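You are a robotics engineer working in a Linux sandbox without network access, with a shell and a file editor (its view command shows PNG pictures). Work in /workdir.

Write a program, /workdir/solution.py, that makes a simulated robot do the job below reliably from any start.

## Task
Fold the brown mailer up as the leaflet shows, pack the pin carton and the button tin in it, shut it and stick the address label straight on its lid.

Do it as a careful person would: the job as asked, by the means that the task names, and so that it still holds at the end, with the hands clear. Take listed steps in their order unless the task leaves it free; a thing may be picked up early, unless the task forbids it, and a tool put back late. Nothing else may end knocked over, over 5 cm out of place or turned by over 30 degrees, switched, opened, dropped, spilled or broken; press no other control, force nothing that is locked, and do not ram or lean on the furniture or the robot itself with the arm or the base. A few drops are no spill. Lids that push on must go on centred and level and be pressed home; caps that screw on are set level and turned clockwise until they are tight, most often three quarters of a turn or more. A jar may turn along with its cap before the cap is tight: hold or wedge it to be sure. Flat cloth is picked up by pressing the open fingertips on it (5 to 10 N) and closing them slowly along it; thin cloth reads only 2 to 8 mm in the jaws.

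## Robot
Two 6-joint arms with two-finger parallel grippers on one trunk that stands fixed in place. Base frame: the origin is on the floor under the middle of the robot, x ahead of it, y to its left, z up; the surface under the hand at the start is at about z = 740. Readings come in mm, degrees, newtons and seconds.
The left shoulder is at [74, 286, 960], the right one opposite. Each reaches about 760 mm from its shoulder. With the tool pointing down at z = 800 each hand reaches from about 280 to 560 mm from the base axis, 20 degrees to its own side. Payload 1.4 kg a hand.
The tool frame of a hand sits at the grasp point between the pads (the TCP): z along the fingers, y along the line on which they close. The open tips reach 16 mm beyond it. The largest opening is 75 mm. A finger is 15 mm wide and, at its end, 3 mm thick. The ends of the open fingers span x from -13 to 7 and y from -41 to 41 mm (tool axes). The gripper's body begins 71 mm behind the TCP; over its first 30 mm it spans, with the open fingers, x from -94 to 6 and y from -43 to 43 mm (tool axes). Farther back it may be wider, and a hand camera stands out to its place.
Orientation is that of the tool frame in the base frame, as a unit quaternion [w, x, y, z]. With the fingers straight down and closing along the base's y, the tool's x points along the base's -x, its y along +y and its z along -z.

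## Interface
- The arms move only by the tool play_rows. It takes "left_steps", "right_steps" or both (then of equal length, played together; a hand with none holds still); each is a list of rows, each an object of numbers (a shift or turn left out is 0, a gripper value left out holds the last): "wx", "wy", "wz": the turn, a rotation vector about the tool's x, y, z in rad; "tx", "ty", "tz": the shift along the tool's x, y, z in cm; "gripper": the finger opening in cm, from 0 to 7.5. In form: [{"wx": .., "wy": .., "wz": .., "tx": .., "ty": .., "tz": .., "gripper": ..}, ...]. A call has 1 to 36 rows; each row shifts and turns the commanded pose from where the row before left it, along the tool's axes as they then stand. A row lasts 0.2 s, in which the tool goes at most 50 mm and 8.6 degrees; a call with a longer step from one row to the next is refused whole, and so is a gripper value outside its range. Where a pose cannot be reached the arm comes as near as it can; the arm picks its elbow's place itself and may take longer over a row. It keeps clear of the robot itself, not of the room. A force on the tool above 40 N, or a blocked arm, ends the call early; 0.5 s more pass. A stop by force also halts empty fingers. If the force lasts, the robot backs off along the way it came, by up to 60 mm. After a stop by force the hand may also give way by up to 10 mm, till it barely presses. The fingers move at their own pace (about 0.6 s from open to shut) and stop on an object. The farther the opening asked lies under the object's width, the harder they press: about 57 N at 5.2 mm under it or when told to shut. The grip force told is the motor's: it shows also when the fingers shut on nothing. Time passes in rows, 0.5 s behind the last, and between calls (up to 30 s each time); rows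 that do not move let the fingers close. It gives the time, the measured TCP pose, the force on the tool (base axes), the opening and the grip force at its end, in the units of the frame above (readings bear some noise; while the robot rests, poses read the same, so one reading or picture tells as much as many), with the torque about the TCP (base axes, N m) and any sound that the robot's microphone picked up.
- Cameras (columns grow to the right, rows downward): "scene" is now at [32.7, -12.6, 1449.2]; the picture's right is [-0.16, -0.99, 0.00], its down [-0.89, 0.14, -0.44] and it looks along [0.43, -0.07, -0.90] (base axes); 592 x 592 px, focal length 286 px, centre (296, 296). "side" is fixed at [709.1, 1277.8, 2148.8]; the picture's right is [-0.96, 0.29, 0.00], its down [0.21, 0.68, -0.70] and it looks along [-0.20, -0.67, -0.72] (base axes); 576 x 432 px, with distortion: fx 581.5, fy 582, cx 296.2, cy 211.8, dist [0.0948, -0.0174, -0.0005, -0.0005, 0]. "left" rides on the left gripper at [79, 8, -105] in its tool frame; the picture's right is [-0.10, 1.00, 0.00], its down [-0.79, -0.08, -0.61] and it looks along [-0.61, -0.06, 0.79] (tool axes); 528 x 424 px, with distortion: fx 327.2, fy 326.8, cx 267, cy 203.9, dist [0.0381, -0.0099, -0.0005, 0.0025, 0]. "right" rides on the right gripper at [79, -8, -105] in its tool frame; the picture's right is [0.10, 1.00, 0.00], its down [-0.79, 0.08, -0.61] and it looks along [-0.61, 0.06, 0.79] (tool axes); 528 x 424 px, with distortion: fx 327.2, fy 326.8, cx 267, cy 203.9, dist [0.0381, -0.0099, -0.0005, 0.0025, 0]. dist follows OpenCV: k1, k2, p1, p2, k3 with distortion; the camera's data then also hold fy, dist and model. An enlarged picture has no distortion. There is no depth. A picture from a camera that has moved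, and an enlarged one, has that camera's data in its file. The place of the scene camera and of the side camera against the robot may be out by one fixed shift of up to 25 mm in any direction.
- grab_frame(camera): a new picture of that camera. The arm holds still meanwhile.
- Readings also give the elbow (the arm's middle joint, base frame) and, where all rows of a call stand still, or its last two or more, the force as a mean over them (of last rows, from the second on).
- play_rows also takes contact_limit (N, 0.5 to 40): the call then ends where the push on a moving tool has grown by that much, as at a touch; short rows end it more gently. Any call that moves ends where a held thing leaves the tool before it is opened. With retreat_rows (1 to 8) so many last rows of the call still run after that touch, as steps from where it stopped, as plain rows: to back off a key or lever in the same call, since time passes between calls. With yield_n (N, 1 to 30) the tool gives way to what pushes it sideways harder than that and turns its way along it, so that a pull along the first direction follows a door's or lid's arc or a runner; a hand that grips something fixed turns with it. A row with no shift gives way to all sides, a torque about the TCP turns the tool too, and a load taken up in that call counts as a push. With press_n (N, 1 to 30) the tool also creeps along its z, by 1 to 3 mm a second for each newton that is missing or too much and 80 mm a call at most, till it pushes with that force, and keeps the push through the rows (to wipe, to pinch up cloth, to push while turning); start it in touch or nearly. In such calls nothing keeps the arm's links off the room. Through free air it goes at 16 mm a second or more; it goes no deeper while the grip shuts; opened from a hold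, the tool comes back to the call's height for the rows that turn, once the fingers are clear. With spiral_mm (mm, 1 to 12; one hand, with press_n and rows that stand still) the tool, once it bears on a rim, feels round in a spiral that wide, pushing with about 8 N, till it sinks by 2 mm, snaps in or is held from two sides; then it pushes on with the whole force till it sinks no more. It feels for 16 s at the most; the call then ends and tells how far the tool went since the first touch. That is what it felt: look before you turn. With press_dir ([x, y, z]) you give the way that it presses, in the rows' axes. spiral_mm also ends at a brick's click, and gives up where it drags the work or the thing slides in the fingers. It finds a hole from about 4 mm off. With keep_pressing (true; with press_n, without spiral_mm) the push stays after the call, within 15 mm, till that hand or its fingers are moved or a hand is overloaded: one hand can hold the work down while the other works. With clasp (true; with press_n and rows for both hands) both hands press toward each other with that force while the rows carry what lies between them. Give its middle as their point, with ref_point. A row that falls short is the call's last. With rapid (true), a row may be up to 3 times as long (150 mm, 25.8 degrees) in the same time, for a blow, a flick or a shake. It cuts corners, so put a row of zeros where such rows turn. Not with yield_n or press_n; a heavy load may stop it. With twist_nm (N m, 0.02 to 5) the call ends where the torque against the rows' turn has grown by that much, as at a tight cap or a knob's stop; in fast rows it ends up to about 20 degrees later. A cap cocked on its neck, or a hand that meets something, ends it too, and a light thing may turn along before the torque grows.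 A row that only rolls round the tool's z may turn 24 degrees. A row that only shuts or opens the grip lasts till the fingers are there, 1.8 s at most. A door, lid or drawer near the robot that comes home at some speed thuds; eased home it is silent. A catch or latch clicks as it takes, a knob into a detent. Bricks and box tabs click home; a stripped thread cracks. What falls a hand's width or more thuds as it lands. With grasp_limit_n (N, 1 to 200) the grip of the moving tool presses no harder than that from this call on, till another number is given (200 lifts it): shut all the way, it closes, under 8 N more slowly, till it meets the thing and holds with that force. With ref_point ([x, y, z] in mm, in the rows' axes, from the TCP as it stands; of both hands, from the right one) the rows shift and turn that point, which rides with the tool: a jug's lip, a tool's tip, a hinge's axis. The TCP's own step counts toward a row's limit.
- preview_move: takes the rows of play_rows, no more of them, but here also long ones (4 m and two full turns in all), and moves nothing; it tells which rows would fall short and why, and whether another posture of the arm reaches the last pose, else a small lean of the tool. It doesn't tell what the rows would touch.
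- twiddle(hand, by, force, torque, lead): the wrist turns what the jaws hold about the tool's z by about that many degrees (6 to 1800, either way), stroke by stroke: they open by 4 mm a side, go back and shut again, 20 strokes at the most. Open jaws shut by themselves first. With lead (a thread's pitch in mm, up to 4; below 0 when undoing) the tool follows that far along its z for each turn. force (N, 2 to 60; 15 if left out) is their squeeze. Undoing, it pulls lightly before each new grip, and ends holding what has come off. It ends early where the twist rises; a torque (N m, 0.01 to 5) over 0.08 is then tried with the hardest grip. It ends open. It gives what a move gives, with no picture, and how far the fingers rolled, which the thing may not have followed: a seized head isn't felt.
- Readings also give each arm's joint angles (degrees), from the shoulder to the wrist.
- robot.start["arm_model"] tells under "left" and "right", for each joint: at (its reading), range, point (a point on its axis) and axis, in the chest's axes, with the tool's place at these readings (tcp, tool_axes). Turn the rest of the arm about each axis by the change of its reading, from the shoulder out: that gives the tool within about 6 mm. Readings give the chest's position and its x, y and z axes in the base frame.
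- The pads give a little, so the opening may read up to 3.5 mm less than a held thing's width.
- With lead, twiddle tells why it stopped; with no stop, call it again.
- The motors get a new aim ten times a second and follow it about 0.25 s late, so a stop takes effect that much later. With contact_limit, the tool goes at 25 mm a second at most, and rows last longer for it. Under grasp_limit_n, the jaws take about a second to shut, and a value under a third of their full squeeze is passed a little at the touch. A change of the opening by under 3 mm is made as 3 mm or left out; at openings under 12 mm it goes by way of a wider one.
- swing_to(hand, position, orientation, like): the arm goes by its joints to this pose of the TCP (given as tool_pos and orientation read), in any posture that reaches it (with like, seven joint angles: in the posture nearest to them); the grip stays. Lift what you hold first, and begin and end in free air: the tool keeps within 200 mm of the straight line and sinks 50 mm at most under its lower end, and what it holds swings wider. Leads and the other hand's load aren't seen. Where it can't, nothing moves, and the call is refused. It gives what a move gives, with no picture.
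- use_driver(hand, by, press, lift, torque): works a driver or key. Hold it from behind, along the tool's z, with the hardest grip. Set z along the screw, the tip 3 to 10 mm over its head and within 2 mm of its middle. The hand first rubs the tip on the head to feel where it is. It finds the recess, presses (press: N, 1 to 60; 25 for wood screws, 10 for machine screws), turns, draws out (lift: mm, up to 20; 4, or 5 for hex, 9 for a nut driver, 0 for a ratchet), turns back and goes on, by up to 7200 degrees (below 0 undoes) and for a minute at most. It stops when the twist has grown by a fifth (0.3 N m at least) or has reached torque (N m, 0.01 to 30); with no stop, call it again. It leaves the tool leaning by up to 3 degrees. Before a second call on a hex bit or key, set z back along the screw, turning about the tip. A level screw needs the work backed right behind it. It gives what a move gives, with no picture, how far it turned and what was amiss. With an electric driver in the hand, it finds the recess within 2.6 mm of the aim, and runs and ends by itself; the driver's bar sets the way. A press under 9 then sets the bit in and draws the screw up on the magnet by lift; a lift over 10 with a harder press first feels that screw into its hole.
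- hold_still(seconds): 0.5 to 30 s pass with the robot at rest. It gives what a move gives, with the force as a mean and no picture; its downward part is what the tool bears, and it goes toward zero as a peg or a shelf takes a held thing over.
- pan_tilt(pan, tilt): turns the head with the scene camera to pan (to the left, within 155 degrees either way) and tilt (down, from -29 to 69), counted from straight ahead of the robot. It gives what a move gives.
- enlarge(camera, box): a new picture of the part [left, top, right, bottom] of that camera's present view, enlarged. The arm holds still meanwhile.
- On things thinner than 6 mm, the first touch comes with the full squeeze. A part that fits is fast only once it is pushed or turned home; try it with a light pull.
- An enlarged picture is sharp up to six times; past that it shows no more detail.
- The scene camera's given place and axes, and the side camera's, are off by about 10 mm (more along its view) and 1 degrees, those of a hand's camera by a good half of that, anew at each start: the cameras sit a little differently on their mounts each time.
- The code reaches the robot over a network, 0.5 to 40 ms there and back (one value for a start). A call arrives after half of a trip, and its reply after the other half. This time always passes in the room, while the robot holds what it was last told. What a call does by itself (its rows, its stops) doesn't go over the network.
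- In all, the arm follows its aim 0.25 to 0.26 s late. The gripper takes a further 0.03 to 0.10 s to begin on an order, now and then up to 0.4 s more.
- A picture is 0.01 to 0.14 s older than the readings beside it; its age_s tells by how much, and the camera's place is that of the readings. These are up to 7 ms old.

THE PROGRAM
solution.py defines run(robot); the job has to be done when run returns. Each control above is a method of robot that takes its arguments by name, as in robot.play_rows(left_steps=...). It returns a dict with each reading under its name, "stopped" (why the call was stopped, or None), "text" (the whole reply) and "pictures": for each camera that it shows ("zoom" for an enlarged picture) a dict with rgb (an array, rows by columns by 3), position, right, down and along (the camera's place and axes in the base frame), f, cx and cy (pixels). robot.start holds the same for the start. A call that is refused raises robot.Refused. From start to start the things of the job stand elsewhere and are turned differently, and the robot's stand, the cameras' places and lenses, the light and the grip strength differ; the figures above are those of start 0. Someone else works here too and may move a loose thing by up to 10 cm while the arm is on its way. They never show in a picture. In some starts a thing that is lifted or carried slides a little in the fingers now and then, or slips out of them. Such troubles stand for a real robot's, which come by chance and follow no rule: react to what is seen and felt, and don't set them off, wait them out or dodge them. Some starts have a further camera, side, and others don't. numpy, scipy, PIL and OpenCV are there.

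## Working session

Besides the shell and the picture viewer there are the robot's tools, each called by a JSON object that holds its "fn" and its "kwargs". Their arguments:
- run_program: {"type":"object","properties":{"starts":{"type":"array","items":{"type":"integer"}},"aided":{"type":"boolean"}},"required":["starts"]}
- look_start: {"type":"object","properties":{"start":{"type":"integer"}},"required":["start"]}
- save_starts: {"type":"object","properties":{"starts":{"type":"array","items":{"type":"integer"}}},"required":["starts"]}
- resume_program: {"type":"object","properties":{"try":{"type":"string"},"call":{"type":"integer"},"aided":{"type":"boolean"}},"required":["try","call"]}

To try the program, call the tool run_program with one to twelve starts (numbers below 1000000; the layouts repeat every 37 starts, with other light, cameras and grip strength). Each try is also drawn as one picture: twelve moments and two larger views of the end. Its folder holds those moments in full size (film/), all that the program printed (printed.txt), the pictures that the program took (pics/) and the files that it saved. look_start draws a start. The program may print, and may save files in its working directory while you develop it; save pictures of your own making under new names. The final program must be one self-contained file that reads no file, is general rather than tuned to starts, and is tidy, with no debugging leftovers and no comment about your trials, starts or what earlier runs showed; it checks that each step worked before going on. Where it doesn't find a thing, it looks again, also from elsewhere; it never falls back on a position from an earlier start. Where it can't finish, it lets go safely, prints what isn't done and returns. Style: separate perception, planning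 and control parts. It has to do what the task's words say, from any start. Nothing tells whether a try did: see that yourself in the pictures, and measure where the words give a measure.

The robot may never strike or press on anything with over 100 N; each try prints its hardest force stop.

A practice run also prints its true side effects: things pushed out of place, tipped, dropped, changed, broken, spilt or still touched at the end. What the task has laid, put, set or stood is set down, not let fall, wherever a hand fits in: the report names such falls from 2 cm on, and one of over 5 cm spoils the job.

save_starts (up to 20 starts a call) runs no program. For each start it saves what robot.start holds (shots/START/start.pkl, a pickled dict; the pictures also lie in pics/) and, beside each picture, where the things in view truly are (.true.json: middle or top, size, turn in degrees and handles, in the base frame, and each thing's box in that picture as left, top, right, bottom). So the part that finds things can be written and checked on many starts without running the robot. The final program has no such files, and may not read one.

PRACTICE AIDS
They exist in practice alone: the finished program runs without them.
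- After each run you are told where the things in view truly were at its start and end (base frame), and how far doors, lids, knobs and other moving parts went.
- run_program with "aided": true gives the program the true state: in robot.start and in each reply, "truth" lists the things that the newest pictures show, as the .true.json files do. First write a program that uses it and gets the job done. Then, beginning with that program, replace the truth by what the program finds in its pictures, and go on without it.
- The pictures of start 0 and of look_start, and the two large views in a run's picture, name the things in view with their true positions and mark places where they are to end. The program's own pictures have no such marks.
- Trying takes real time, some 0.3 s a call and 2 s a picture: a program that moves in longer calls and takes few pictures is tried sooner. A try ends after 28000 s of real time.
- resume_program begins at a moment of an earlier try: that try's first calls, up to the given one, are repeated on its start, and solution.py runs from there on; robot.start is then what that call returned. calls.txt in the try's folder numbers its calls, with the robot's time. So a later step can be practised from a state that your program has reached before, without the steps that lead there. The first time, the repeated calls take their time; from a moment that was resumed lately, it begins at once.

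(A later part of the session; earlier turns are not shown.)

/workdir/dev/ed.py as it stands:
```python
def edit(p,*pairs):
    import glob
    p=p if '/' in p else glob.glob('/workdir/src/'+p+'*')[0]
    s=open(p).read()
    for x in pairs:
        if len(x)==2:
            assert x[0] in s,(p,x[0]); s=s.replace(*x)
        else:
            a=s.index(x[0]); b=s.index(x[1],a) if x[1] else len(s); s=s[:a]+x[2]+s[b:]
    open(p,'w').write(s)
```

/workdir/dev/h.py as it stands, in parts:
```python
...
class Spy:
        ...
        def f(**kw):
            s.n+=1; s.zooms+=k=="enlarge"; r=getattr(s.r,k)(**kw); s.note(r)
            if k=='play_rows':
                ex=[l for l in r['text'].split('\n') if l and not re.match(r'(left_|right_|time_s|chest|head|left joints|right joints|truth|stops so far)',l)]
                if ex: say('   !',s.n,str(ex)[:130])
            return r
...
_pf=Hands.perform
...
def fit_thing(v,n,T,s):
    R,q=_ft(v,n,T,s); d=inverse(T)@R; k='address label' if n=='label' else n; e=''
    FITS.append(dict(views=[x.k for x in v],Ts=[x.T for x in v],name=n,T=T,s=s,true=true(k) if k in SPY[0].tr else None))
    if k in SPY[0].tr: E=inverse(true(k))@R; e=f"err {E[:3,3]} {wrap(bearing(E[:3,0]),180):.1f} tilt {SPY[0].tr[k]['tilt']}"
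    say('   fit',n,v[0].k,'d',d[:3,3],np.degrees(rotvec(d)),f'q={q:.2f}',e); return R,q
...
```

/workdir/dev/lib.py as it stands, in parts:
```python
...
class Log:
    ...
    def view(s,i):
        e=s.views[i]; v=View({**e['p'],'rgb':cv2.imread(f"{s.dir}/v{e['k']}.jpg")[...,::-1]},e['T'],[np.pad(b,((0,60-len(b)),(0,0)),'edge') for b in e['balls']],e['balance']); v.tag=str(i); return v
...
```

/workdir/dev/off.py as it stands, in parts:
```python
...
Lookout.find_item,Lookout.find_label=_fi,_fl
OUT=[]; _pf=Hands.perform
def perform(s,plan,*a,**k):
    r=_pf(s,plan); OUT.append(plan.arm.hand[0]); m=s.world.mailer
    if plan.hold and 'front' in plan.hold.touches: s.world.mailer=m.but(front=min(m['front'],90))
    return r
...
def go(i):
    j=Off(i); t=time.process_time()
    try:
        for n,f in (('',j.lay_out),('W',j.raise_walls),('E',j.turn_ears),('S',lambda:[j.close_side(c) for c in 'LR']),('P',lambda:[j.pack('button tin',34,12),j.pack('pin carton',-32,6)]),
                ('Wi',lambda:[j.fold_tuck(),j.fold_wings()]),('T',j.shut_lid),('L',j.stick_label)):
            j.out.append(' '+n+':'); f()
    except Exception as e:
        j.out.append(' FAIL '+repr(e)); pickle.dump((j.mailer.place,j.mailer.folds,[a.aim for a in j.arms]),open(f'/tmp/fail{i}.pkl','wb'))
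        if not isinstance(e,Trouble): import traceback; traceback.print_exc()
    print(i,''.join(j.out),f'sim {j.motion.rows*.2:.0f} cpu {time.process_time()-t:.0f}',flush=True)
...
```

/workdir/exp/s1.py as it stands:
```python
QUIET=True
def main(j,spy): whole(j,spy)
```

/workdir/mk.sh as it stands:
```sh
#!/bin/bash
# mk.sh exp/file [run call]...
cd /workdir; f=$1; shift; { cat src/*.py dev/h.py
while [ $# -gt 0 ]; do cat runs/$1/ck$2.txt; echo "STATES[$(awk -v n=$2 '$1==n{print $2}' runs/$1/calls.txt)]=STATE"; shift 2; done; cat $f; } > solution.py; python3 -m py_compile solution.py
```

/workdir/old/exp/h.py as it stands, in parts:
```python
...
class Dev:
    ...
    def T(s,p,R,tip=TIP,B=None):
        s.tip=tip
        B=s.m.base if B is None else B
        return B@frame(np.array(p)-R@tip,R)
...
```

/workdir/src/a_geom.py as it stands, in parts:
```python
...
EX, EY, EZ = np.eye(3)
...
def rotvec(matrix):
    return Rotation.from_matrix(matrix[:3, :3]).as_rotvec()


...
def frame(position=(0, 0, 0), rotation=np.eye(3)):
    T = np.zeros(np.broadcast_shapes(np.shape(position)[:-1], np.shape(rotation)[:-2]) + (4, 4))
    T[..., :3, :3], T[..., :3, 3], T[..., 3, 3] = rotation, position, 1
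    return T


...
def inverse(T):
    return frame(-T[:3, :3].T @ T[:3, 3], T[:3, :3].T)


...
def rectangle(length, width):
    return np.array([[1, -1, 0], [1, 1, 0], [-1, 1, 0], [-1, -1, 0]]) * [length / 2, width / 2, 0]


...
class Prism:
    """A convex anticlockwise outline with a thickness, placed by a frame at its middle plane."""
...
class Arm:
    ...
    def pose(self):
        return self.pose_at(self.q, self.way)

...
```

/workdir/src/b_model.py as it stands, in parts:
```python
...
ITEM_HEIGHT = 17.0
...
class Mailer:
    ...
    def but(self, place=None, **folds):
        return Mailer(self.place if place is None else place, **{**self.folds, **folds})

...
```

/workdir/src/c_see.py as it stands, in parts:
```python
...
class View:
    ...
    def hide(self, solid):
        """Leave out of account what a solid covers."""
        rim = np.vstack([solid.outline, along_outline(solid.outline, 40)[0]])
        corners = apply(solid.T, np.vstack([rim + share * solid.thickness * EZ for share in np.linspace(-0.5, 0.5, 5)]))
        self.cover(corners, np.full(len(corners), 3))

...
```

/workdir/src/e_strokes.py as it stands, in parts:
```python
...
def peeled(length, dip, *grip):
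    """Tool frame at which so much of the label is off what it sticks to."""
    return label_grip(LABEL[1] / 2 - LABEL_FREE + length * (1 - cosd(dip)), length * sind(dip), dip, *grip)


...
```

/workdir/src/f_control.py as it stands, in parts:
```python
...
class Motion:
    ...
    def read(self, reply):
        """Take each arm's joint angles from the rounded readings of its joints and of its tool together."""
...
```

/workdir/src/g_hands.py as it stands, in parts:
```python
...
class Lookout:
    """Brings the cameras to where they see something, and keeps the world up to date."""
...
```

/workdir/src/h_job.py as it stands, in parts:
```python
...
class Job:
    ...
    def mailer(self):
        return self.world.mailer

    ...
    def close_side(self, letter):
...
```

```bash
cd /workdir && sed -n 28,41p src/c_see.py; python3 - <<'E'
exec(open('dev/ed.py').read())
edit('dev/off.py',("r=_pf(s,plan); OUT","r=_pf(s,plan,*a,**k); OUT"),
("OUT=[]; _pf","""Hands.mailer_stays=lambda s,a:True
Lookout.still_at=lambda s,*a:True
Lookout.grip_on=lambda s,a,n,g:g
def _li(s,a,g): s.on=True; return a.pose@inverse(peeled(0,0,*g))
Lookout.label_in=_li
Lookout.label_on_lid=lambda s:np.eye(4) if getattr(s,'on',0) else None
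OUT=[]; _pf"""),
("('S',lambda:[j.close_side(c) for c in 'LR'])","('B',lambda:setattr(j.world,'mailer',j.mailer.but(back=92))),('S',lambda:[j.close_side(c) for c in 'LR'])"))
E
time python3 dev/off.py 0 6 2 8
```

```text
        self.free = np.ones(self.colours.shape[:2], np.uint8)
        for balls, part in product(robot_balls, Arm.PARTS):
            self.cover(balls[part], 1.15 * Arm.RADII[part] + 1.5)
        self.balance = self.table_balance() if balance is None else balance
        self.colours *= self.balance
        self.tint = tint_of(self.colours)

    def cover(self, centres, radii):
        ahead = self.depth(centres) > radii + 12
        rim = turn(EZ, np.arange(0, 360, 30))[..., 0] @ self.T[:3, :3].T
        if ahead.any():
            pixels = self.project(centres[ahead, None] + radii[ahead, None, None] * rim).reshape(-1, 2)
            cv2.fillConvexPoly(self.free, cv2.convexHull(np.clip(pixels, -9000, 9000).astype(np.int32)), 0)
Traceback (most recent call last):
  File "/workdir/dev/off.py", line 1, in <module>
    exec(open('/workdir/dev/lib.py').read())
    ~~~~^^^^^^^^^^^^^^^^^^^^^^^^^^^^^^^^^^^^
  File "<string>", line 2, in <module>
  File "/workdir/src/h_job.py", line 189
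    def fold_tuck(self):    def fold_tuck(self):
                            ^^^
SyntaxError: invalid syntax

real	0m0.575s
user	0m0.721s
sys	0m0.044s
```

```bash
cd /workdir && sed -i 's/    def fold_tuck(self):    def fold_tuck(self):/    def fold_tuck(self):/' src/h_job.py && time python3 dev/off.py 0 6 2 8
```

```text
0  :(370,-160,-70) W:(390,-160,-60)llllll(410,-20,-90)l E:rrllll B: S:lllrr P:lrrl Wi:lrl T:l L:l(450,-40,-90)rr sim 1456 cpu 54
6  :(330,60,-100) W:(390,-20,-100)rrrrrl(370,0,-80)ll(370,0,-90)l E:l(370,40,-90)rrll B: S:l(410,20,-90)llll(410,60,-90)rr P:ll Wi:lll(330,80,-80)l T:l L:l(430,0,-90)rr sim 1491 cpu 63
2  :(430,140,-120) W:lrrrl(510,60,-70)ll E:l(430,180,-90)rrrl(430,140,-80)ll B: S:l(430,140,-90)lrll(550,0,-80)rl(430,240,-80)r P:ll Wi:ll FAIL Trouble('there is no room on the table for folding the wings') sim 1180 cpu 76
8  :(330,-20,-80) W:(390,20,-80)lllllll E:rrll B: S:l(410,0,-90)lrll(410,40,-90)rr P:lll Wi:lll T:l L: FAIL Trouble('there is no room on the table for sticking the label on') sim 1223 cpu 172
real	3m58.456s
user	5m57.237s
sys	0m9.666s
```

```bash
cd /workdir && cat > /tmp/f1.py <<'E'
exec(open('/workdir/dev/lib.py').read())
for run,k in (('121_start6',59),('121_start20',57),('121_start6',65),('121_start20',65)):
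    L=Log(run); f=[x for x in L.fits if x['views'][0]==k][0]; view=L.view(k); T=f['T']
    away = np.sign((T - view.T)[:3, 3] @ T[:3, 0])
    view.hide(Prism(T @ frame(40 * away * EX), rectangle(90, 70), ITEM_HEIGHT))
    R,q=fit_thing([view], f['name'], T, [0, 1.5, 0, 8, 1, 2]); d=inverse(T)@R; print(d[:3,3],np.degrees(rotvec(d)),q,away)
E
python3 /tmp/f1.py; ./mk.sh exp/s1.py; cp -r src old/src_c14; (nice python3 dev/off.py > off.txt 2>&1 &)
```

```text
[ 6.7 -0.1  0.3] [ 0.   0.3 -0. ] 0.8291619729053173 1.0
[ 3.9 -0.3 -0.7] [ 0.  -0.2 -0. ] 0.8587376945249762 1.0
[ 3.1  0.1 -0.2] [-0.  -0.3 -0. ] 0.9640832199095326 1.0
[ 4.3 -0.7  0.5] [-0.   0.3  0. ] 0.9522064057577241 1.0
```

{"fn": "run_program", "kwargs": {"starts": [3,5,7,9,10,11,12,13,14,15,28,29], "aided": true}}

```text
start 3: the program ran to its end; ended at 1806 s after 759 calls; force stops 0; side effects: none; picture: runs/122_start3/film.png
truly, at the start (base frame, mm): brown mailer middle [434.0, 44.0, 741.0], turned -141.0 degrees; pin carton middle [678.0, 244.0, 748.0], turned 179.0 degrees; brown mailer inside top [437.0, 41.0, 743.0], turned -141.0 degrees; button tin middle [474.0, 254.0, 748.0], turned -91.0 degrees; address label middle [384.0, -452.0, 815.0], turned -70.0 degrees; brown mailer front wall middle [382.0, 109.0, 741.0], turned to 0.0 degrees (shut 90.0, open 0.0); brown mailer left front ear middle [472.0, 179.0, 741.0], turned to -0.0 degrees (shut 90.0, open 0.0); brown mailer right inner wall middle [289.0, -73.0, 741.0], turned to -0.0 degrees (shut 90.0, open 0.0); brown mailer right wall top middle [314.0, -53.0, 741.0], turned to -0.0 degrees (shut 90.0, open 0.0); brown mailer right outer wall middle [339.0, -32.0, 741.0], turned to -0.0 degrees (shut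 90.0, open 0.0); brown mailer right front ear middle [295.0, 37.0, 741.0], turned to -0.0 degrees (shut 90.0, open 0.0); brown mailer right back ear middle [397.0, -90.0, 741.0], turned to 0.0 degrees (shut 90.0, open 0.0); brown mailer left outer wall middle [530.0, 121.0, 741.0], turned to -0.0 degrees (shut 90.0, open 0.0); brown mailer left wall top middle [555.0, 141.0, 741.0], turned to 0.0 degrees (shut 90.0, open 0.0); brown mailer left inner wall middle [580.0, 161.0, 741.0], turned to 0.0 degrees (shut 90.0, open 0.0); brown mailer right lid wing middle [457.0, -149.0, 741.0], turned to 0.0 degrees (shut 90.0, open 0.0)
truly, at the end (base frame, mm): brown mailer middle [419.0, 11.0, 741.0], turned -83.0 degrees; pin carton middle [419.0, 41.0, 751.0], turned -174.0 degrees; brown mailer inside top [423.0, 12.0, 743.0], turned -83.0 degrees; button tin middle [421.0, -25.0, 751.0], turned 7.0 degrees; address label middle [427.0, -6.0, 799.0], turned -83.0 degrees; label feeder middle [422.0, -439.0, 777.0], turned -70.0 degrees; brown mailer left wall top middle [408.0, 101.0, 800.0], turned to 81.1 degrees (shut 90.0, open 0.0); brown mailer left front ear middle [378.0, 97.0, 769.0], turned to 89.5 degrees (shut 90.0, open 0.0); brown mailer left outer wall middle [408.0, 104.0, 771.0], turned to 89.6 degrees (shut 90.0, open 0.0); brown mailer left inner wall middle [409.0, 97.0, 772.0], turned to 98.1 degrees (shut 90.0, open 0.0); brown mailer left lid wing middle [411.0, 88.0, 777.0], turned to 102.9 degrees (shut 90.0, open 0.0); brown mailer left back ear middle [438.0, 104.0, 769.0], turned to 89.5 degrees (shut 90.0, open 0.0)
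truly, parts that move: brown mailer front wall turns from 90 (shut) to 0 (open) degrees: 0 at the start, 0 to 134.6 on the way, 89.4 at the end; brown mailer left front ear turns from 90 (shut) to 0 (open) degrees: -0 at the start, -0.5 to 143.5 on the way, 89.5 at the end; brown mailer right inner wall turns from 90 (shut) to 0 (open) degrees: -0 at the start, -0.2 to 107.4 on the way, 88.3 at the end; brown mailer right wall top turns from 90 (shut) to 0 (open) degrees: -0 at the start, -0 to 99 on the way, 91 at the end; brown mailer right outer wall turns from 90 (shut) to 0 (open) degrees: -0 at the start, -0.7 to 90.4 on the way, 89.5 at the end; brown mailer right front ear turns from 90 (shut) to 0 (open) degrees: -0 at the start, -0.5 to 141.4 on the way, 89.5 at the end; brown mailer right back ear turns from 90 (shut) to 0 (open) degrees: 0 at the start, -29.1 to 149.1 on the way, 89.5 at the end; brown mailer left outer wall turns from 90 (shut) to 0 (open) degrees: -0 at the start, -0.1 to 90.4 on the way, 89.6 at the end
END front=89 back=91 lid=92 tuck=88 oR=90 tR=91 iR=88 beR=90 feR=90 wR=103 oL=90 tL=81 iL=98 beL=90 feL=90 wL=103  label [18.  6. 58.] -0 carton [-30.   4.  10.] -91 on tin [36. -2. 10.] 90
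real 2378 cpu 115

start 5: the program ran to its end; ended at 2001 s after 831 calls; force stops 1, the hardest at 57 N; side effects: none; picture: runs/122_start5/film.png
truly, at the start (base frame, mm): brown mailer middle [369.0, -107.0, 741.0], turned 35.0 degrees; pin carton middle [554.0, 244.0, 748.0], turned 91.0 degrees; brown mailer inside top [367.0, -103.0, 743.0], turned 35.0 degrees; button tin middle [244.0, 253.0, 748.0], turned -19.0 degrees; address label middle [395.0, -363.0, 815.0], turned -81.0 degrees; brown mailer front wall middle [417.0, -174.0, 741.0], turned to 0.0 degrees (shut 90.0, open 0.0); brown mailer right lid wing middle [358.0, 88.0, 741.0], turned to 0.0 degrees (shut 90.0, open 0.0); brown mailer left front ear middle [324.0, -239.0, 741.0], turned to -0.0 degrees (shut 90.0, open 0.0); brown mailer tuck flap middle [229.0, 91.0, 741.0], turned to -0.0 degrees (shut 90.0, open 0.0); brown mailer left outer wall middle [269.0, -177.0, 741.0], turned to -0.0 degrees (shut 90.0, open 0.0); brown mailer lid middle [274.0, 28.0, 741.0], turned to -0.0 degrees (shut 90.0, open 0.0); brown mailer left wall top middle [243.0, -196.0, 741.0], turned to 0.0 degrees (shut 90.0, open 0.0); label feeder middle [435.0, -356.0, 777.0], turned -81.0 degrees; brown mailer right back ear middle [415.0, 26.0, 741.0], turned to 0.0 degrees (shut 90.0, open 0.0); brown mailer left inner wall middle [217.0, -215.0, 741.0], turned to 0.0 degrees (shut 90.0, open 0.0); brown mailer right front ear middle [509.0, -107.0, 741.0], turned to -0.0 degrees (shut 90.0, open 0.0)
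truly, at the end (base frame, mm): brown mailer middle [412.0, 55.0, 741.0], turned -81.0 degrees; pin carton middle [413.0, 84.0, 751.0], turned -172.0 degrees; brown mailer inside top [416.0, 56.0, 743.0], turned -81.0 degrees; button tin middle [420.0, 19.0, 751.0], turned 9.0 degrees; address label middle [277.0, -408.0, 962.0], turned 165.0 degrees; label feeder middle [435.0, -357.0, 777.0], turned -81.0 degrees; brown mailer left wall top middle [398.0, 144.0, 800.0], turned to 81.7 degrees (shut 90.0, open 0.0); brown mailer left front ear middle [368.0, 139.0, 770.0], turned to 89.5 degrees (shut 90.0, open 0.0); brown mailer left lid wing middle [397.0, 131.0, 794.0], turned to 103.2 degrees (shut 90.0, open 0.0); brown mailer left outer wall middle [398.0, 147.0, 771.0], turned to 89.6 degrees (shut 90.0, open 0.0); brown mailer left inner wall middle [399.0, 140.0, 772.0], turned to 97.5 degrees (shut 90.0, open 0.0); brown mailer left back ear middle [428.0, 149.0, 769.0], turned to 89.5 degrees (shut 90.0, open 0.0)
truly, parts that move: brown mailer front wall turns from 90 (shut) to 0 (open) degrees: 0 at the start, 0 to 139.6 on the way, 88.6 at the end; brown mailer right lid wing turns from 90 (shut) to 0 (open) degrees: 0 at the start, -4.4 to 172 on the way, 103 at the end; brown mailer left front ear turns from 90 (shut) to 0 (open) degrees: -0 at the start, -6.7 to 143.7 on the way, 89.5 at the end; brown mailer tuck flap turns from 90 (shut) to 0 (open) degrees: -0 at the start, -4.6 to 115.9 on the way, 100.6 at the end; brown mailer left outer wall turns from 90 (shut) to 0 (open) degrees: -0 at the start, -0 to 90.4 on the way, 89.6 at the end; brown mailer lid turns from 90 (shut) to 0 (open) degrees: -0 at the start, -4.1 to 75.8 on the way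, 73.7 at the end; brown mailer left wall top turns from 90 (shut) to 0 (open) degrees: 0 at the start, 0 to 98.6 on the way, 81.7 at the end; brown mailer right back ear turns from 90 (shut) to 0 (open) degrees: 0 at the start, -62.3 to 144.4 on the way, 89.5 at the end
TROUBLE 793 the label is not to be seen
TROUBLE 829 the label is not to be seen
Stopped: the label is not to be seen. Not done: sticking the label on, seeing that the lid stays shut.
END front=89 back=91 lid=74 tuck=101 oR=90 tR=84 iR=96 beR=90 feR=90 wR=103 oL=90 tL=82 iL=98 beL=90 feL=90 wL=103  label [ 436. -206.  221.] -114 carton [-28.   6.  10.] -91 on tin [37.  2. 10.] 90
real 2570 cpu 145

start 7: the program ran to its end; ended at 2394 s after 933 calls; force stops 0; side effects: none; picture: runs/122_start7/film.png
truly, at the start (base frame, mm): brown mailer middle [553.0, 143.0, 741.0], turned 137.0 degrees; pin carton middle [664.0, 452.0, 748.0], turned 70.0 degrees; brown mailer inside top [550.0, 140.0, 743.0], turned 137.0 degrees; button tin middle [366.0, 320.0, 748.0], turned -101.0 degrees; address label middle [408.0, -220.0, 815.0], turned -106.0 degrees; brown mailer tuck flap middle [388.0, -34.0, 741.0], turned to -0.0 degrees (shut 90.0, open 0.0); brown mailer right inner wall middle [417.0, 270.0, 741.0], turned to 0.0 degrees (shut 90.0, open 0.0); brown mailer right lid wing middle [365.0, 93.0, 741.0], turned to 0.0 degrees (shut 90.0, open 0.0); brown mailer right wall top middle [440.0, 249.0, 741.0], turned to 0.0 degrees (shut 90.0, open 0.0); brown mailer lid middle [441.0, 23.0, 741.0], turned to -0.0 degrees (shut 90.0, open 0.0); brown mailer right outer wall middle [463.0, 227.0, 741.0], turned to -0.0 degrees (shut 90.0, open 0.0); brown mailer right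 back ear middle [414.0, 161.0, 741.0], turned to 0.0 degrees (shut 90.0, open 0.0); label feeder middle [447.0, -231.0, 777.0], turned -106.0 degrees; brown mailer right front ear middle [526.0, 281.0, 741.0], turned to -0.0 degrees (shut 90.0, open 0.0); brown mailer left lid wing middle [516.0, -48.0, 741.0], turned to 0.0 degrees (shut 90.0, open 0.0); brown mailer back wall middle [497.0, 82.0, 741.0], turned to -0.0 degrees (shut 90.0, open 0.0)
truly, at the end (base frame, mm): brown mailer middle [431.0, 1.0, 741.0], turned -90.0 degrees; pin carton middle [433.0, 34.0, 751.0], turned 0.0 degrees; brown mailer inside top [435.0, 1.0, 743.0], turned -90.0 degrees; button tin middle [433.0, -31.0, 751.0], turned -179.0 degrees; address label middle [408.0, -220.0, 815.0], turned -106.0 degrees; label feeder middle [447.0, -231.0, 777.0], turned -106.0 degrees; brown mailer left lid wing middle [485.0, 105.0, 853.0], turned to 4.2 degrees (shut 90.0, open 0.0); brown mailer right lid wing middle [487.0, -102.0, 853.0], turned to 0.6 degrees (shut 90.0, open 0.0); brown mailer left wall top middle [431.0, 91.0, 800.0], turned to 82.7 degrees (shut 90.0, open 0.0); brown mailer right wall top middle [432.0, -89.0, 800.0], turned to 82.2 degrees (shut 90.0, open 0.0); brown mailer left front ear middle [400.0, 91.0, 769.0], turned to 89.5 degrees (shut 90.0, open 0.0); brown mailer right front ear middle [402.0, -89.0, 769.0], turned to 89.5 degrees (shut 90.0, open 0.0)
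truly, parts that move: brown mailer tuck flap turns from 90 (shut) to 0 (open) degrees: -0 at the start, -0 to 113.3 on the way, 66.5 at the end; brown mailer right inner wall turns from 90 (shut) to 0 (open) degrees: 0 at the start, 0 to 106.9 on the way, 97 at the end; brown mailer right lid wing turns from 90 (shut) to 0 (open) degrees: 0 at the start, -0.1 to 1.4 on the way, 0.6 at the end; brown mailer right wall top turns from 90 (shut) to 0 (open) degrees: 0 at the start, -0.3 to 99.1 on the way, 82.2 at the end; brown mailer lid turns from 90 (shut) to 0 (open) degrees: -0 at the start, -5.2 to 4.3 on the way, -0.9 at the end; brown mailer right outer wall turns from 90 (shut) to 0 (open) degrees: -0 at the start, -0.7 to 90.4 on the way, 89.6 at the end; brown mailer right back ear turns from 90 (shut) to 0 (open) degrees: 0 at the start, -73.6 to 150.6 on the way, 89.5 at the end; brown mailer right front ear turns from 90 (shut) to 0 (open) degrees: -0 at the start, -0.1 to 141.8 on the way, 89.5 at the end
TROUBLE 102 the pin carton is not to be seen
TROUBLE 925 there is no room on the table for folding the wings
TROUBLE 931 there is no room on the table for folding the wings
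Stopped: there is no room on the table for folding the wings. Not done: folding the wings, shutting the lid, sticking the label on, seeing that the lid stays shut.
END front=90 back=90 tuck=66 oR=90 tR=82 iR=97 beR=90 feR=90 oL=90 tL=83 iL=96 beL=90 feL=90 wL=4  label [221. -23.  74.] -16 carton [-33.   2.  10.] 90 on tin [32.  2. 10.] -89
real 2728 cpu 220

start 9: the program ran to its end; ended at 2049 s after 808 calls; force stops 0; side effects: pc pins on the floor; pc pins broken; pc pins was dropped, not set down; picture: runs/122_start9/film.png
truly, at the start (base frame, mm): brown mailer middle [393.0, 115.0, 741.0], turned -86.0 degrees; pin carton middle [398.0, 413.0, 748.0], turned -155.0 degrees; brown mailer inside top [396.0, 116.0, 743.0], turned -86.0 degrees; button tin middle [491.0, 296.0, 748.0], turned 179.0 degrees; address label middle [513.0, -124.0, 815.0], turned -119.0 degrees; brown mailer left inner wall middle [379.0, 302.0, 741.0], turned to 0.0 degrees (shut 90.0, open 0.0); brown mailer left wall top middle [382.0, 270.0, 741.0], turned to 0.0 degrees (shut 90.0, open 0.0); brown mailer right front ear middle [319.0, -4.0, 741.0], turned to -0.0 degrees (shut 90.0, open 0.0); brown mailer left outer wall middle [384.0, 238.0, 741.0], turned to -0.0 degrees (shut 90.0, open 0.0); brown mailer left front ear middle [303.0, 223.0, 741.0], turned to -0.0 degrees (shut 90.0, open 0.0); brown mailer front wall middle [310.0, 110.0, 741.0], turned to 0.0 degrees (shut 90.0, open 0.0); brown mailer right outer wall middle [401.0, -7.0, 741.0], turned to -0.0 degrees (shut 90.0, open 0.0); brown mailer left back ear middle [466.0, 235.0, 741.0], turned to 0.0 degrees (shut 90.0, open 0.0); brown mailer right wall top middle [403.0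, -39.0, 741.0], turned to 0.0 degrees (shut 90.0, open 0.0); brown mailer right inner wall middle [406.0, -71.0, 741.0], turned to 0.0 degrees (shut 90.0, open 0.0); brown mailer left lid wing middle [550.0, 230.0, 741.0], turned to 0.0 degrees (shut 90.0, open 0.0)
truly, at the end (base frame, mm): brown mailer middle [366.0, 1.0, 741.0], turned -88.0 degrees; pin carton middle [-311.0, 417.0, 13.0], turned -49.0 degrees; brown mailer inside top [370.0, 1.0, 743.0], turned -88.0 degrees; button tin middle [365.0, -35.0, 751.0], turned -179.0 degrees; address label middle [513.0, -124.0, 815.0], turned -119.0 degrees; brown mailer left lid wing middle [416.0, 106.0, 853.0], turned to 0.2 degrees (shut 90.0, open 0.0); brown mailer right lid wing middle [422.0, -100.0, 853.0], turned to 0.7 degrees (shut 90.0, open 0.0); brown mailer left wall top middle [363.0, 91.0, 800.0], turned to 81.2 degrees (shut 90.0, open 0.0); brown mailer right wall top middle [368.0, -89.0, 800.0], turned to 82.8 degrees (shut 90.0, open 0.0); brown mailer left front ear middle [333.0, 90.0, 769.0], turned to 89.5 degrees (shut 90.0, open 0.0); brown mailer left outer wall middle [363.0, 95.0, 771.0], turned to 89.6 degrees (shut 90.0, open 0.0); brown mailer right front ear middle [338.0, -90.0, 769.0], turned to 89.5 degrees (shut 90.0, open 0.0); brown mailer left inner wall middle [363.0, 88.0, 772.0], turned to 98.0 degrees (shut 90.0, open 0.0); brown mailer right outer wall middle [368.0, -92.0, 771.0], turned to 89.6 degrees (shut 90.0, open 0.0); brown mailer right inner wall middle [368.0, -85.0, 772.0], turned to 96.4 degrees (shut 90.0, open 0.0); brown mailer left back ear middle [393.0, 92.0, 769.0], turned to 89.5 degrees (shut 90.0, open 0.0)
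truly, parts that move: brown mailer left inner wall turns from 90 (shut) to 0 (open) degrees: 0 at the start, 0 to 110 on the way, 98 at the end; brown mailer left wall top turns from 90 (shut) to 0 (open) degrees: 0 at the start, -0.3 to 98.9 on the way, 81.2 at the end; brown mailer right front ear turns from 90 (shut) to 0 (open) degrees: -0 at the start, -0.5 to 144.6 on the way, 89.5 at the end; brown mailer left outer wall turns from 90 (shut) to 0 (open) degrees: -0 at the start, -0.5 to 90.4 on the way, 89.6 at the end; brown mailer left front ear turns from 90 (shut) to 0 (open) degrees: -0 at the start, -0.5 to 145.2 on the way, 89.5 at the end; brown mailer front wall turns from 90 (shut) to 0 (open) degrees: 0 at the start, 0 to 134.6 on the way, 90.9 at the end; brown mailer right outer wall turns from 90 (shut) to 0 (open) degrees: -0 at the start, -1.9 to 90.4 on the way, 89.6 at the end; brown mailer left back ear turns from 90 (shut) to 0 (open) degrees: 0 at the start, -69.5 to 141.1 on the way, 89.5 at the end
TROUBLE 638 the pin carton cannot be set down
TROUBLE 660 the pin carton cannot be set down
TROUBLE 722 packing the pin carton did not work
TROUBLE 806 packing the pin carton did not work
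Stopped: packing the pin carton did not work. Not done: packing the pin carton, folding the tuck flap, folding the wings, shutting the lid, sticking the label on, seeing that the lid stays shut.
END front=91 back=90 oR=90 tR=83 iR=96 beR=90 feR=90 oL=90 tL=81 iL=98 beL=90 feL=90  label [130. 143.  74.] -31 carton [-439. -662. -728.] 39 on tin [36. -2. 10.] -91
real 2350 cpu 134

start 10: the program ran to its end; ended at 136 s after 46 calls; force stops 0; side effects: none; picture: runs/122_start10/film.png
truly, at the start (base frame, mm): brown mailer middle [327.0, -88.0, 741.0], turned 128.0 degrees; pin carton middle [597.0, 151.0, 748.0], turned -25.0 degrees; brown mailer inside top [324.0, -91.0, 743.0], turned 128.0 degrees; button tin middle [308.0, 202.0, 748.0], turned -36.0 degrees; address label middle [354.0, -553.0, 815.0], turned -52.0 degrees; brown mailer left back ear middle [332.0, -228.0, 741.0], turned to 0.0 degrees (shut 90.0, open 0.0); brown mailer right front ear middle [323.0, 52.0, 741.0], turned to -0.0 degrees (shut 90.0, open 0.0); brown mailer right wall top middle [233.0, 34.0, 741.0], turned to 0.0 degrees (shut 90.0, open 0.0); brown mailer right inner wall middle [213.0, 60.0, 741.0], turned to 0.0 degrees (shut 90.0, open 0.0); brown mailer right outer wall middle [253.0, 9.0, 741.0], turned to -0.0 degrees (shut 90.0, open 0.0); brown mailer left lid wing middle [260.0, -271.0, 741.0], turned to 0.0 degrees (shut 90.0, open 0.0); brown mailer left outer wall middle [402.0, -185.0, 741.0], turned to -0.0 degrees (shut 90.0, open 0.0); brown mailer left wall top middle [422.0, -211.0, 741.0], turned to 0.0 degrees (shut 90.0, open 0.0); brown mailer back wall middle [262.0, -139.0, 741.0], turned to -0.0 degrees (shut 90.0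, open 0.0); brown mailer left inner wall middle [441.0, -236.0, 741.0], turned to 0.0 degrees (shut 90.0, open 0.0); brown mailer lid middle [197.0, -189.0, 741.0], turned to -0.0 degrees (shut 90.0, open 0.0)
truly, at the end (base frame, mm): brown mailer middle [327.0, -88.0, 741.0], turned 128.0 degrees; pin carton middle [597.0, 151.0, 748.0], turned -25.0 degrees; brown mailer inside top [324.0, -91.0, 743.0], turned 128.0 degrees; button tin middle [308.0, 202.0, 748.0], turned -36.0 degrees; address label middle [354.0, -553.0, 815.0], turned -52.0 degrees; label feeder middle [386.0, -528.0, 777.0], turned -52.0 degrees; brown mailer left lid wing middle [260.0, -271.0, 741.0], turned to 0.0 degrees (shut 90.0, open 0.0); brown mailer left back ear middle [332.0, -228.0, 741.0], turned to 0.0 degrees (shut 90.0, open 0.0); brown mailer lid middle [197.0, -189.0, 741.0], turned to -0.0 degrees (shut 90.0, open 0.0); brown mailer left inner wall middle [441.0, -236.0, 741.0], turned to 0.0 degrees (shut 90.0, open 0.0); brown mailer left wall top middle [422.0, -211.0, 741.0], turned to 0.0 degrees (shut 90.0, open 0.0); brown mailer left outer wall middle [402.0, -185.0, 741.0], turned to -0.0 degrees (shut 90.0, open 0.0); brown mailer back wall middle [262.0, -139.0, 741.0], turned to -0.0 degrees (shut 90.0, open 0.0)
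truly, parts that move: brown mailer left back ear turns from 90 (shut) to 0 (open) degrees: 0 at the start, 0 to 0 on the way, 0 at the end; brown mailer right front ear turns from 90 (shut) to 0 (open) degrees: -0 at the start, -0 to -0 on the way, -0 at the end; brown mailer right wall top turns from 90 (shut) to 0 (open) degrees: 0 at the start, 0 to 0 on the way, 0 at the end; brown mailer right inner wall turns from 90 (shut) to 0 (open) degrees: 0 at the start, 0 to 0 on the way, 0 at the end; brown mailer right outer wall turns from 90 (shut) to 0 (open) degrees: -0 at the start, -0 to -0 on the way, -0 at the end; brown mailer left lid wing turns from 90 (shut) to 0 (open) degrees: 0 at the start, 0 to 0 on the way, 0 at the end; brown mailer left outer wall turns from 90 (shut) to 0 (open) degrees: -0 at the start, -0 to -0 on the way, -0 at the end; brown mailer left wall top turns from 90 (shut) to 0 (open) degrees: 0 at the start, 0 to 0 on the way, 0 at the end
TROUBLE 22 the mailer is not to be seen
TROUBLE 44 the mailer is not to be seen
Stopped: the mailer is not to be seen. Not done: finding the things, laying the mailer out, raising the front and back walls, turning the ears in, closing the left side, closing the right side, packing the button tin, packing the pin carton, folding the tuck flap, folding the wings, shutting the lid, sticking the label on, seeing that the lid stays shut.
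                                          ~~^^
  File "solution.py", line 2947, in tm
    T=true('brown mailer'); m=spy.mailer().but([*T[:2,3],bearing(T[:3,0])]); tl=spy.tr['brown mailer']['tilt']
  File "solution.py", line 2945, in true
    t=spy.tr[n]; return j.D@level_frame([*t['centre'][:2],t['yaw']],t['centre'][2])
                        ^^^
AttributeError: 'Job' object has no attribute 'D'

real 128 cpu 19

start 11: the program ran to its end; ended at 2103 s after 863 calls; force stops 0; side effects: none; picture: runs/122_start11/film.png
truly, at the start (base frame, mm): brown mailer middle [474.0, 59.0, 741.0], turned -12.0 degrees; pin carton middle [522.0, 411.0, 748.0], turned 65.0 degrees; brown mailer inside top [475.0, 63.0, 743.0], turned -12.0 degrees; button tin middle [391.0, 323.0, 748.0], turned -137.0 degrees; address label middle [496.0, -246.0, 815.0], turned -79.0 degrees; brown mailer left back ear middle [380.0, 163.0, 741.0], turned to 0.0 degrees (shut 90.0, open 0.0); brown mailer left lid wing middle [408.0, 243.0, 741.0], turned to 0.0 degrees (shut 90.0, open 0.0); brown mailer left inner wall middle [291.0, 99.0, 741.0], turned to -0.0 degrees (shut 90.0, open 0.0); brown mailer left wall top middle [322.0, 93.0, 741.0], turned to -0.0 degrees (shut 90.0, open 0.0); brown mailer left outer wall middle [354.0, 86.0, 741.0], turned to -0.0 degrees (shut 90.0, open 0.0); brown mailer lid middle [509.0, 220.0, 741.0], turned to -0.0 degrees (shut 90.0, open 0.0); brown mailer back wall middle [492.0, 141.0, 741.0], turned to -0.0 degrees (shut 90.0, open 0.0); brown mailer tuck flap middle [526.0, 296.0, 741.0], turned to -0.0 degrees (shut 90.0, open 0.0); brown mailer left front ear middle [345.0, 4.0, 741.0], turned to -0.0 degrees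 (shut 90.0, open 0.0); brown mailer front wall middle [456.0, -21.0, 741.0], turned to 0.0 degrees (shut 90.0, open 0.0); brown mailer right lid wing middle [610.0, 198.0, 741.0], turned to 0.0 degrees (shut 90.0, open 0.0)
truly, at the end (base frame, mm): brown mailer middle [384.0, -53.0, 741.0], turned -95.0 degrees; pin carton middle [385.0, -22.0, 751.0], turned -4.0 degrees; brown mailer inside top [388.0, -53.0, 743.0], turned -95.0 degrees; button tin middle [377.0, -87.0, 751.0], turned 174.0 degrees; address label middle [388.0, -73.0, 799.0], turned -98.0 degrees; brown mailer right wall top middle [376.0, -143.0, 799.0], turned to 93.0 degrees (shut 90.0, open 0.0); brown mailer right front ear middle [346.0, -140.0, 769.0], turned to 89.5 degrees (shut 90.0, open 0.0); brown mailer right outer wall middle [376.0, -146.0, 771.0], turned to 89.5 degrees (shut 90.0, open 0.0); brown mailer right inner wall middle [377.0, -139.0, 771.0], turned to 86.3 degrees (shut 90.0, open 0.0); brown mailer right lid wing middle [378.0, -130.0, 777.0], turned to 103.2 degrees (shut 90.0, open 0.0); brown mailer right back ear middle [406.0, -145.0, 769.0], turned to 89.5 degrees (shut 90.0, open 0.0); label feeder middle [536.0, -238.0, 777.0], turned -79.0 degrees
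truly, parts that move: brown mailer left back ear turns from 90 (shut) to 0 (open) degrees: 0 at the start, -58.7 to 148.1 on the way, 89.5 at the end; brown mailer left lid wing turns from 90 (shut) to 0 (open) degrees: 0 at the start, -0.1 to 172 on the way, 102.1 at the end; brown mailer left inner wall turns from 90 (shut) to 0 (open) degrees: -0 at the start, -0 to 110.1 on the way, 97.4 at the end; brown mailer left wall top turns from 90 (shut) to 0 (open) degrees: -0 at the start, -0.3 to 98.6 on the way, 81.8 at the end; brown mailer left outer wall turns from 90 (shut) to 0 (open) degrees: -0 at the start, -2 to 90.4 on the way, 89.6 at the end; brown mailer lid turns from 90 (shut) to 0 (open) degrees: -0 at the start, -3.7 to 91.5 on the way, 91.5 at the end; brown mailer back wall turns from 90 (shut) to 0 (open) degrees: -0 at the start, -0 to 156.5 on the way, 91 at the end; brown mailer tuck flap turns from 90 (shut) to 0 (open) degrees: -0 at the start, -0.3 to 116 on the way, 88 at the end
END front=89 back=91 lid=92 tuck=88 oR=90 tR=93 iR=86 beR=90 feR=90 wR=103 oL=90 tL=82 iL=97 beL=90 feL=90 wL=102  label [20.  6. 58.] -3 carton [-31.  -2.  10.] 91 on tin [34. -4. 10.] -91
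real 2718 cpu 137

start 12: the program ran to its end; ended at 2363 s after 985 calls; force stops 0; side effects: none; picture: runs/122_start12/film.png
truly, at the start (base frame, mm): brown mailer middle [371.0, 125.0, 741.0], turned -97.0 degrees; pin carton middle [384.0, 440.0, 748.0], turned -110.0 degrees; brown mailer inside top [375.0, 125.0, 743.0], turned -97.0 degrees; button tin middle [520.0, 343.0, 748.0], turned 40.0 degrees; address label middle [445.0, -275.0, 815.0], turned -67.0 degrees; brown mailer left front ear middle [304.0, 248.0, 741.0], turned to -0.0 degrees (shut 90.0, open 0.0); brown mailer right front ear middle [275.0, 23.0, 741.0], turned to -0.0 degrees (shut 90.0, open 0.0); brown mailer left outer wall middle [386.0, 247.0, 741.0], turned to -0.0 degrees (shut 90.0, open 0.0); brown mailer right outer wall middle [355.0, 4.0, 741.0], turned to -0.0 degrees (shut 90.0, open 0.0); brown mailer left wall top middle [391.0, 279.0, 741.0], turned to 0.0 degrees (shut 90.0, open 0.0); brown mailer right wall top middle [351.0, -28.0, 741.0], turned to 0.0 degrees (shut 90.0, open 0.0); brown mailer right inner wall middle [347.0, -60.0, 741.0], turned to 0.0 degrees (shut 90.0, open 0.0); brown mailer left inner wall middle [395.0, 310.0, 741.0], turned to 0.0 degrees (shut 90.0, open 0.0); brown mailer front wall middle [289.0, 136.0, 741.0], turned to 0.0 degrees (shut 90.0, open 0.0); brown mailer left back ear middle [466.0, 227.0, 741.0], turned to 0.0 degrees (shut 90.0, open 0.0); brown mailer right back ear middle [437.0, 2.0, 741.0], turned to 0.0 degrees (shut 90.0, open 0.0)
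truly, at the end (base frame, mm): brown mailer middle [438.0, -19.0, 741.0], turned -93.0 degrees; pin carton middle [435.0, 7.0, 751.0], turned 177.0 degrees; brown mailer inside top [442.0, -19.0, 743.0], turned -93.0 degrees; button tin middle [433.0, -58.0, 751.0], turned -3.0 degrees; address label middle [438.0, -41.0, 799.0], turned -95.0 degrees; label feeder middle [483.0, -259.0, 777.0], turned -67.0 degrees; brown mailer right wall top middle [433.0, -109.0, 800.0], turned to 82.3 degrees (shut 90.0, open 0.0); brown mailer right front ear middle [402.0, -107.0, 769.0], turned to 89.5 degrees (shut 90.0, open 0.0); brown mailer right outer wall middle [432.0, -112.0, 771.0], turned to 89.6 degrees (shut 90.0, open 0.0)
truly, parts that move: brown mailer left front ear turns from 90 (shut) to 0 (open) degrees: -0 at the start, -0.1 to 146.8 on the way, 89.5 at the end; brown mailer right front ear turns from 90 (shut) to 0 (open) degrees: -0 at the start, -0.2 to 143.5 on the way, 89.5 at the end; brown mailer left outer wall turns from 90 (shut) to 0 (open) degrees: -0 at the start, -0.4 to 90.4 on the way, 89.5 at the end; brown mailer right outer wall turns from 90 (shut) to 0 (open) degrees: -0 at the start, -0.4 to 90.4 on the way, 89.6 at the end; brown mailer left wall top turns from 90 (shut) to 0 (open) degrees: 0 at the start, -0.3 to 98.6 on the way, 92.8 at the end; brown mailer right wall top turns from 90 (shut) to 0 (open) degrees: 0 at the start, -0.3 to 98 on the way, 82.3 at the end; brown mailer right inner wall turns from 90 (shut) to 0 (open) degrees: 0 at the start, 0 to 108.3 on the way, 97 at the end; brown mailer left inner wall turns from 90 (shut) to 0 (open) degrees: 0 at the start, 0 to 111.3 on the way, 86.5 at the end
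END front=89 back=91 lid=92 tuck=88 oR=90 tR=82 iR=97 beR=90 feR=90 wR=103 oL=90 tL=93 iL=86 beL=90 feL=90 wL=103  label [22.  1. 58.] -2 carton [-26.  -4.  10.] -90 on tin [39. -3. 10.] 90
real 3101 cpu 168

start 13: the program ran to its end; ended at 863 s after 324 calls; force stops 0; side effects: none; picture: runs/122_start13/film.png
truly, at the start (base frame, mm): brown mailer middle [267.0, 110.0, 741.0], turned -70.0 degrees; pin carton middle [402.0, 407.0, 748.0], turned -98.0 degrees; brown mailer inside top [271.0, 111.0, 743.0], turned -70.0 degrees; button tin middle [505.0, 366.0, 748.0], turned -120.0 degrees; address label middle [431.0, -155.0, 815.0], turned -101.0 degrees; brown mailer right outer wall middle [310.0, -5.0, 741.0], turned to -0.0 degrees (shut 90.0, open 0.0); brown mailer right front ear middle [230.0, -25.0, 741.0], turned to -0.0 degrees (shut 90.0, open 0.0); brown mailer right wall top middle [321.0, -36.0, 741.0], turned to 0.0 degrees (shut 90.0, open 0.0); brown mailer right inner wall middle [332.0, -66.0, 741.0], turned to 0.0 degrees (shut 90.0, open 0.0); brown mailer front wall middle [190.0, 81.0, 741.0], turned to 0.0 degrees (shut 90.0, open 0.0); brown mailer right back ear middle [383.0, 31.0, 741.0], turned to 0.0 degrees (shut 90.0, open 0.0); brown mailer left back ear middle [305.0, 244.0, 741.0], turned to 0.0 degrees (shut 90.0, open 0.0); brown mailer left inner wall middle [203.0, 285.0, 741.0], turned to 0.0 degrees (shut 90.0, open 0.0); brown mailer left lid wing middle [386.0, 263.0, 741.0], turned to 0.0 degrees (shut 90.0, open 0.0); brown mailer left wall top middle [214.0, 255.0, 741.0], turned to 0.0 degrees (shut 90.0, open 0.0); brown mailer back wall middle [345.0, 138.0, 741.0], turned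 to -0.0 degrees (shut 90.0, open 0.0)
truly, at the end (base frame, mm): brown mailer middle [367.0, 115.0, 742.0], turned -149.0 degrees; pin carton middle [402.0, 407.0, 748.0], turned -98.0 degrees; brown mailer inside top [370.0, 112.0, 743.0], turned -149.0 degrees; button tin middle [505.0, 366.0, 748.0], turned -120.0 degrees; address label middle [431.0, -155.0, 815.0], turned -101.0 degrees; brown mailer left front ear middle [434.0, 225.0, 769.0], turned to -0.2 degrees (shut 90.0, open 0.0); brown mailer front wall middle [337.0, 166.0, 770.0], turned to 79.2 degrees (shut 90.0, open 0.0); brown mailer right front ear middle [240.0, 107.0, 769.0], turned to -0.2 degrees (shut 90.0, open 0.0); label feeder middle [471.0, -162.0, 777.0], turned -101.0 degrees; brown mailer left outer wall middle [472.0, 179.0, 742.0], turned to 0.0 degrees (shut 90.0, open 0.0); brown mailer left lid wing middle [490.0, 109.0, 852.0], turned to 24.1 degrees (shut 90.0, open 0.0); brown mailer left wall top middle [500.0, 196.0, 742.0], turned to -0.3 degrees (shut 90.0, open 0.0); brown mailer left inner wall middle [527.0, 213.0, 741.0], turned to 0.3 degrees (shut 90.0, open 0.0); brown mailer tuck flap middle [417.0, 35.0, 925.0], turned to 0.1 degrees (shut 90.0, open 0.0); brown mailer lid middle [408.0, 49.0, 849.0], turned to -0.2 degrees (shut 90.0, open 0.0)
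truly, parts that move: brown mailer right outer wall turns from 90 (shut) to 0 (open) degrees: -0 at the start, -0 to 2.4 on the way, 0 at the end; brown mailer right front ear turns from 90 (shut) to 0 (open) degrees: -0 at the start, -0.3 to 1.1 on the way, -0.2 at the end; brown mailer right wall top turns from 90 (shut) to 0 (open) degrees: 0 at the start, -0.1 to 0.4 on the way, 0.1 at the end; brown mailer right inner wall turns from 90 (shut) to 0 (open) degrees: 0 at the start, -0.1 to 0.2 on the way, -0.1 at the end; brown mailer front wall turns from 90 (shut) to 0 (open) degrees: 0 at the start, 0 to 134.3 on the way, 79.2 at the end; brown mailer right back ear turns from 90 (shut) to 0 (open) degrees: 0 at the start, -3.2 to 3.1 on the way, 0.7 at the end; brown mailer left back ear turns from 90 (shut) to 0 (open) degrees: 0 at the start, -2.7 to 0 on the way, -1.4 at the end; brown mailer left inner wall turns from 90 (shut) to 0 (open) degrees: 0 at the start, 0 to 0.3 on the way, 0.3 at the end
TROUBLE 316 there is no room on the table for folding the back wall
TROUBLE 322 there is no room on the table for folding the back wall
Stopped: there is no room on the table for folding the back wall. Not done: raising the front and back walls, turning the ears in, closing the left side, closing the right side, packing the button tin, packing the pin carton, folding the tuck flap, folding the wings, shutting the lid, sticking the label on, seeing that the lid stays shut.
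END front=79 back=78 wR=33 wL=24  label [ 84. 264.  74.] 48 carton [-180. -232.    7.] 51 on tin [-248. -144.    7.] 29
real 959 cpu 83

start 14: the program ran to its end; ended at 456 s after 206 calls; force stops 0; side effects: none; picture: runs/122_start14/film.png
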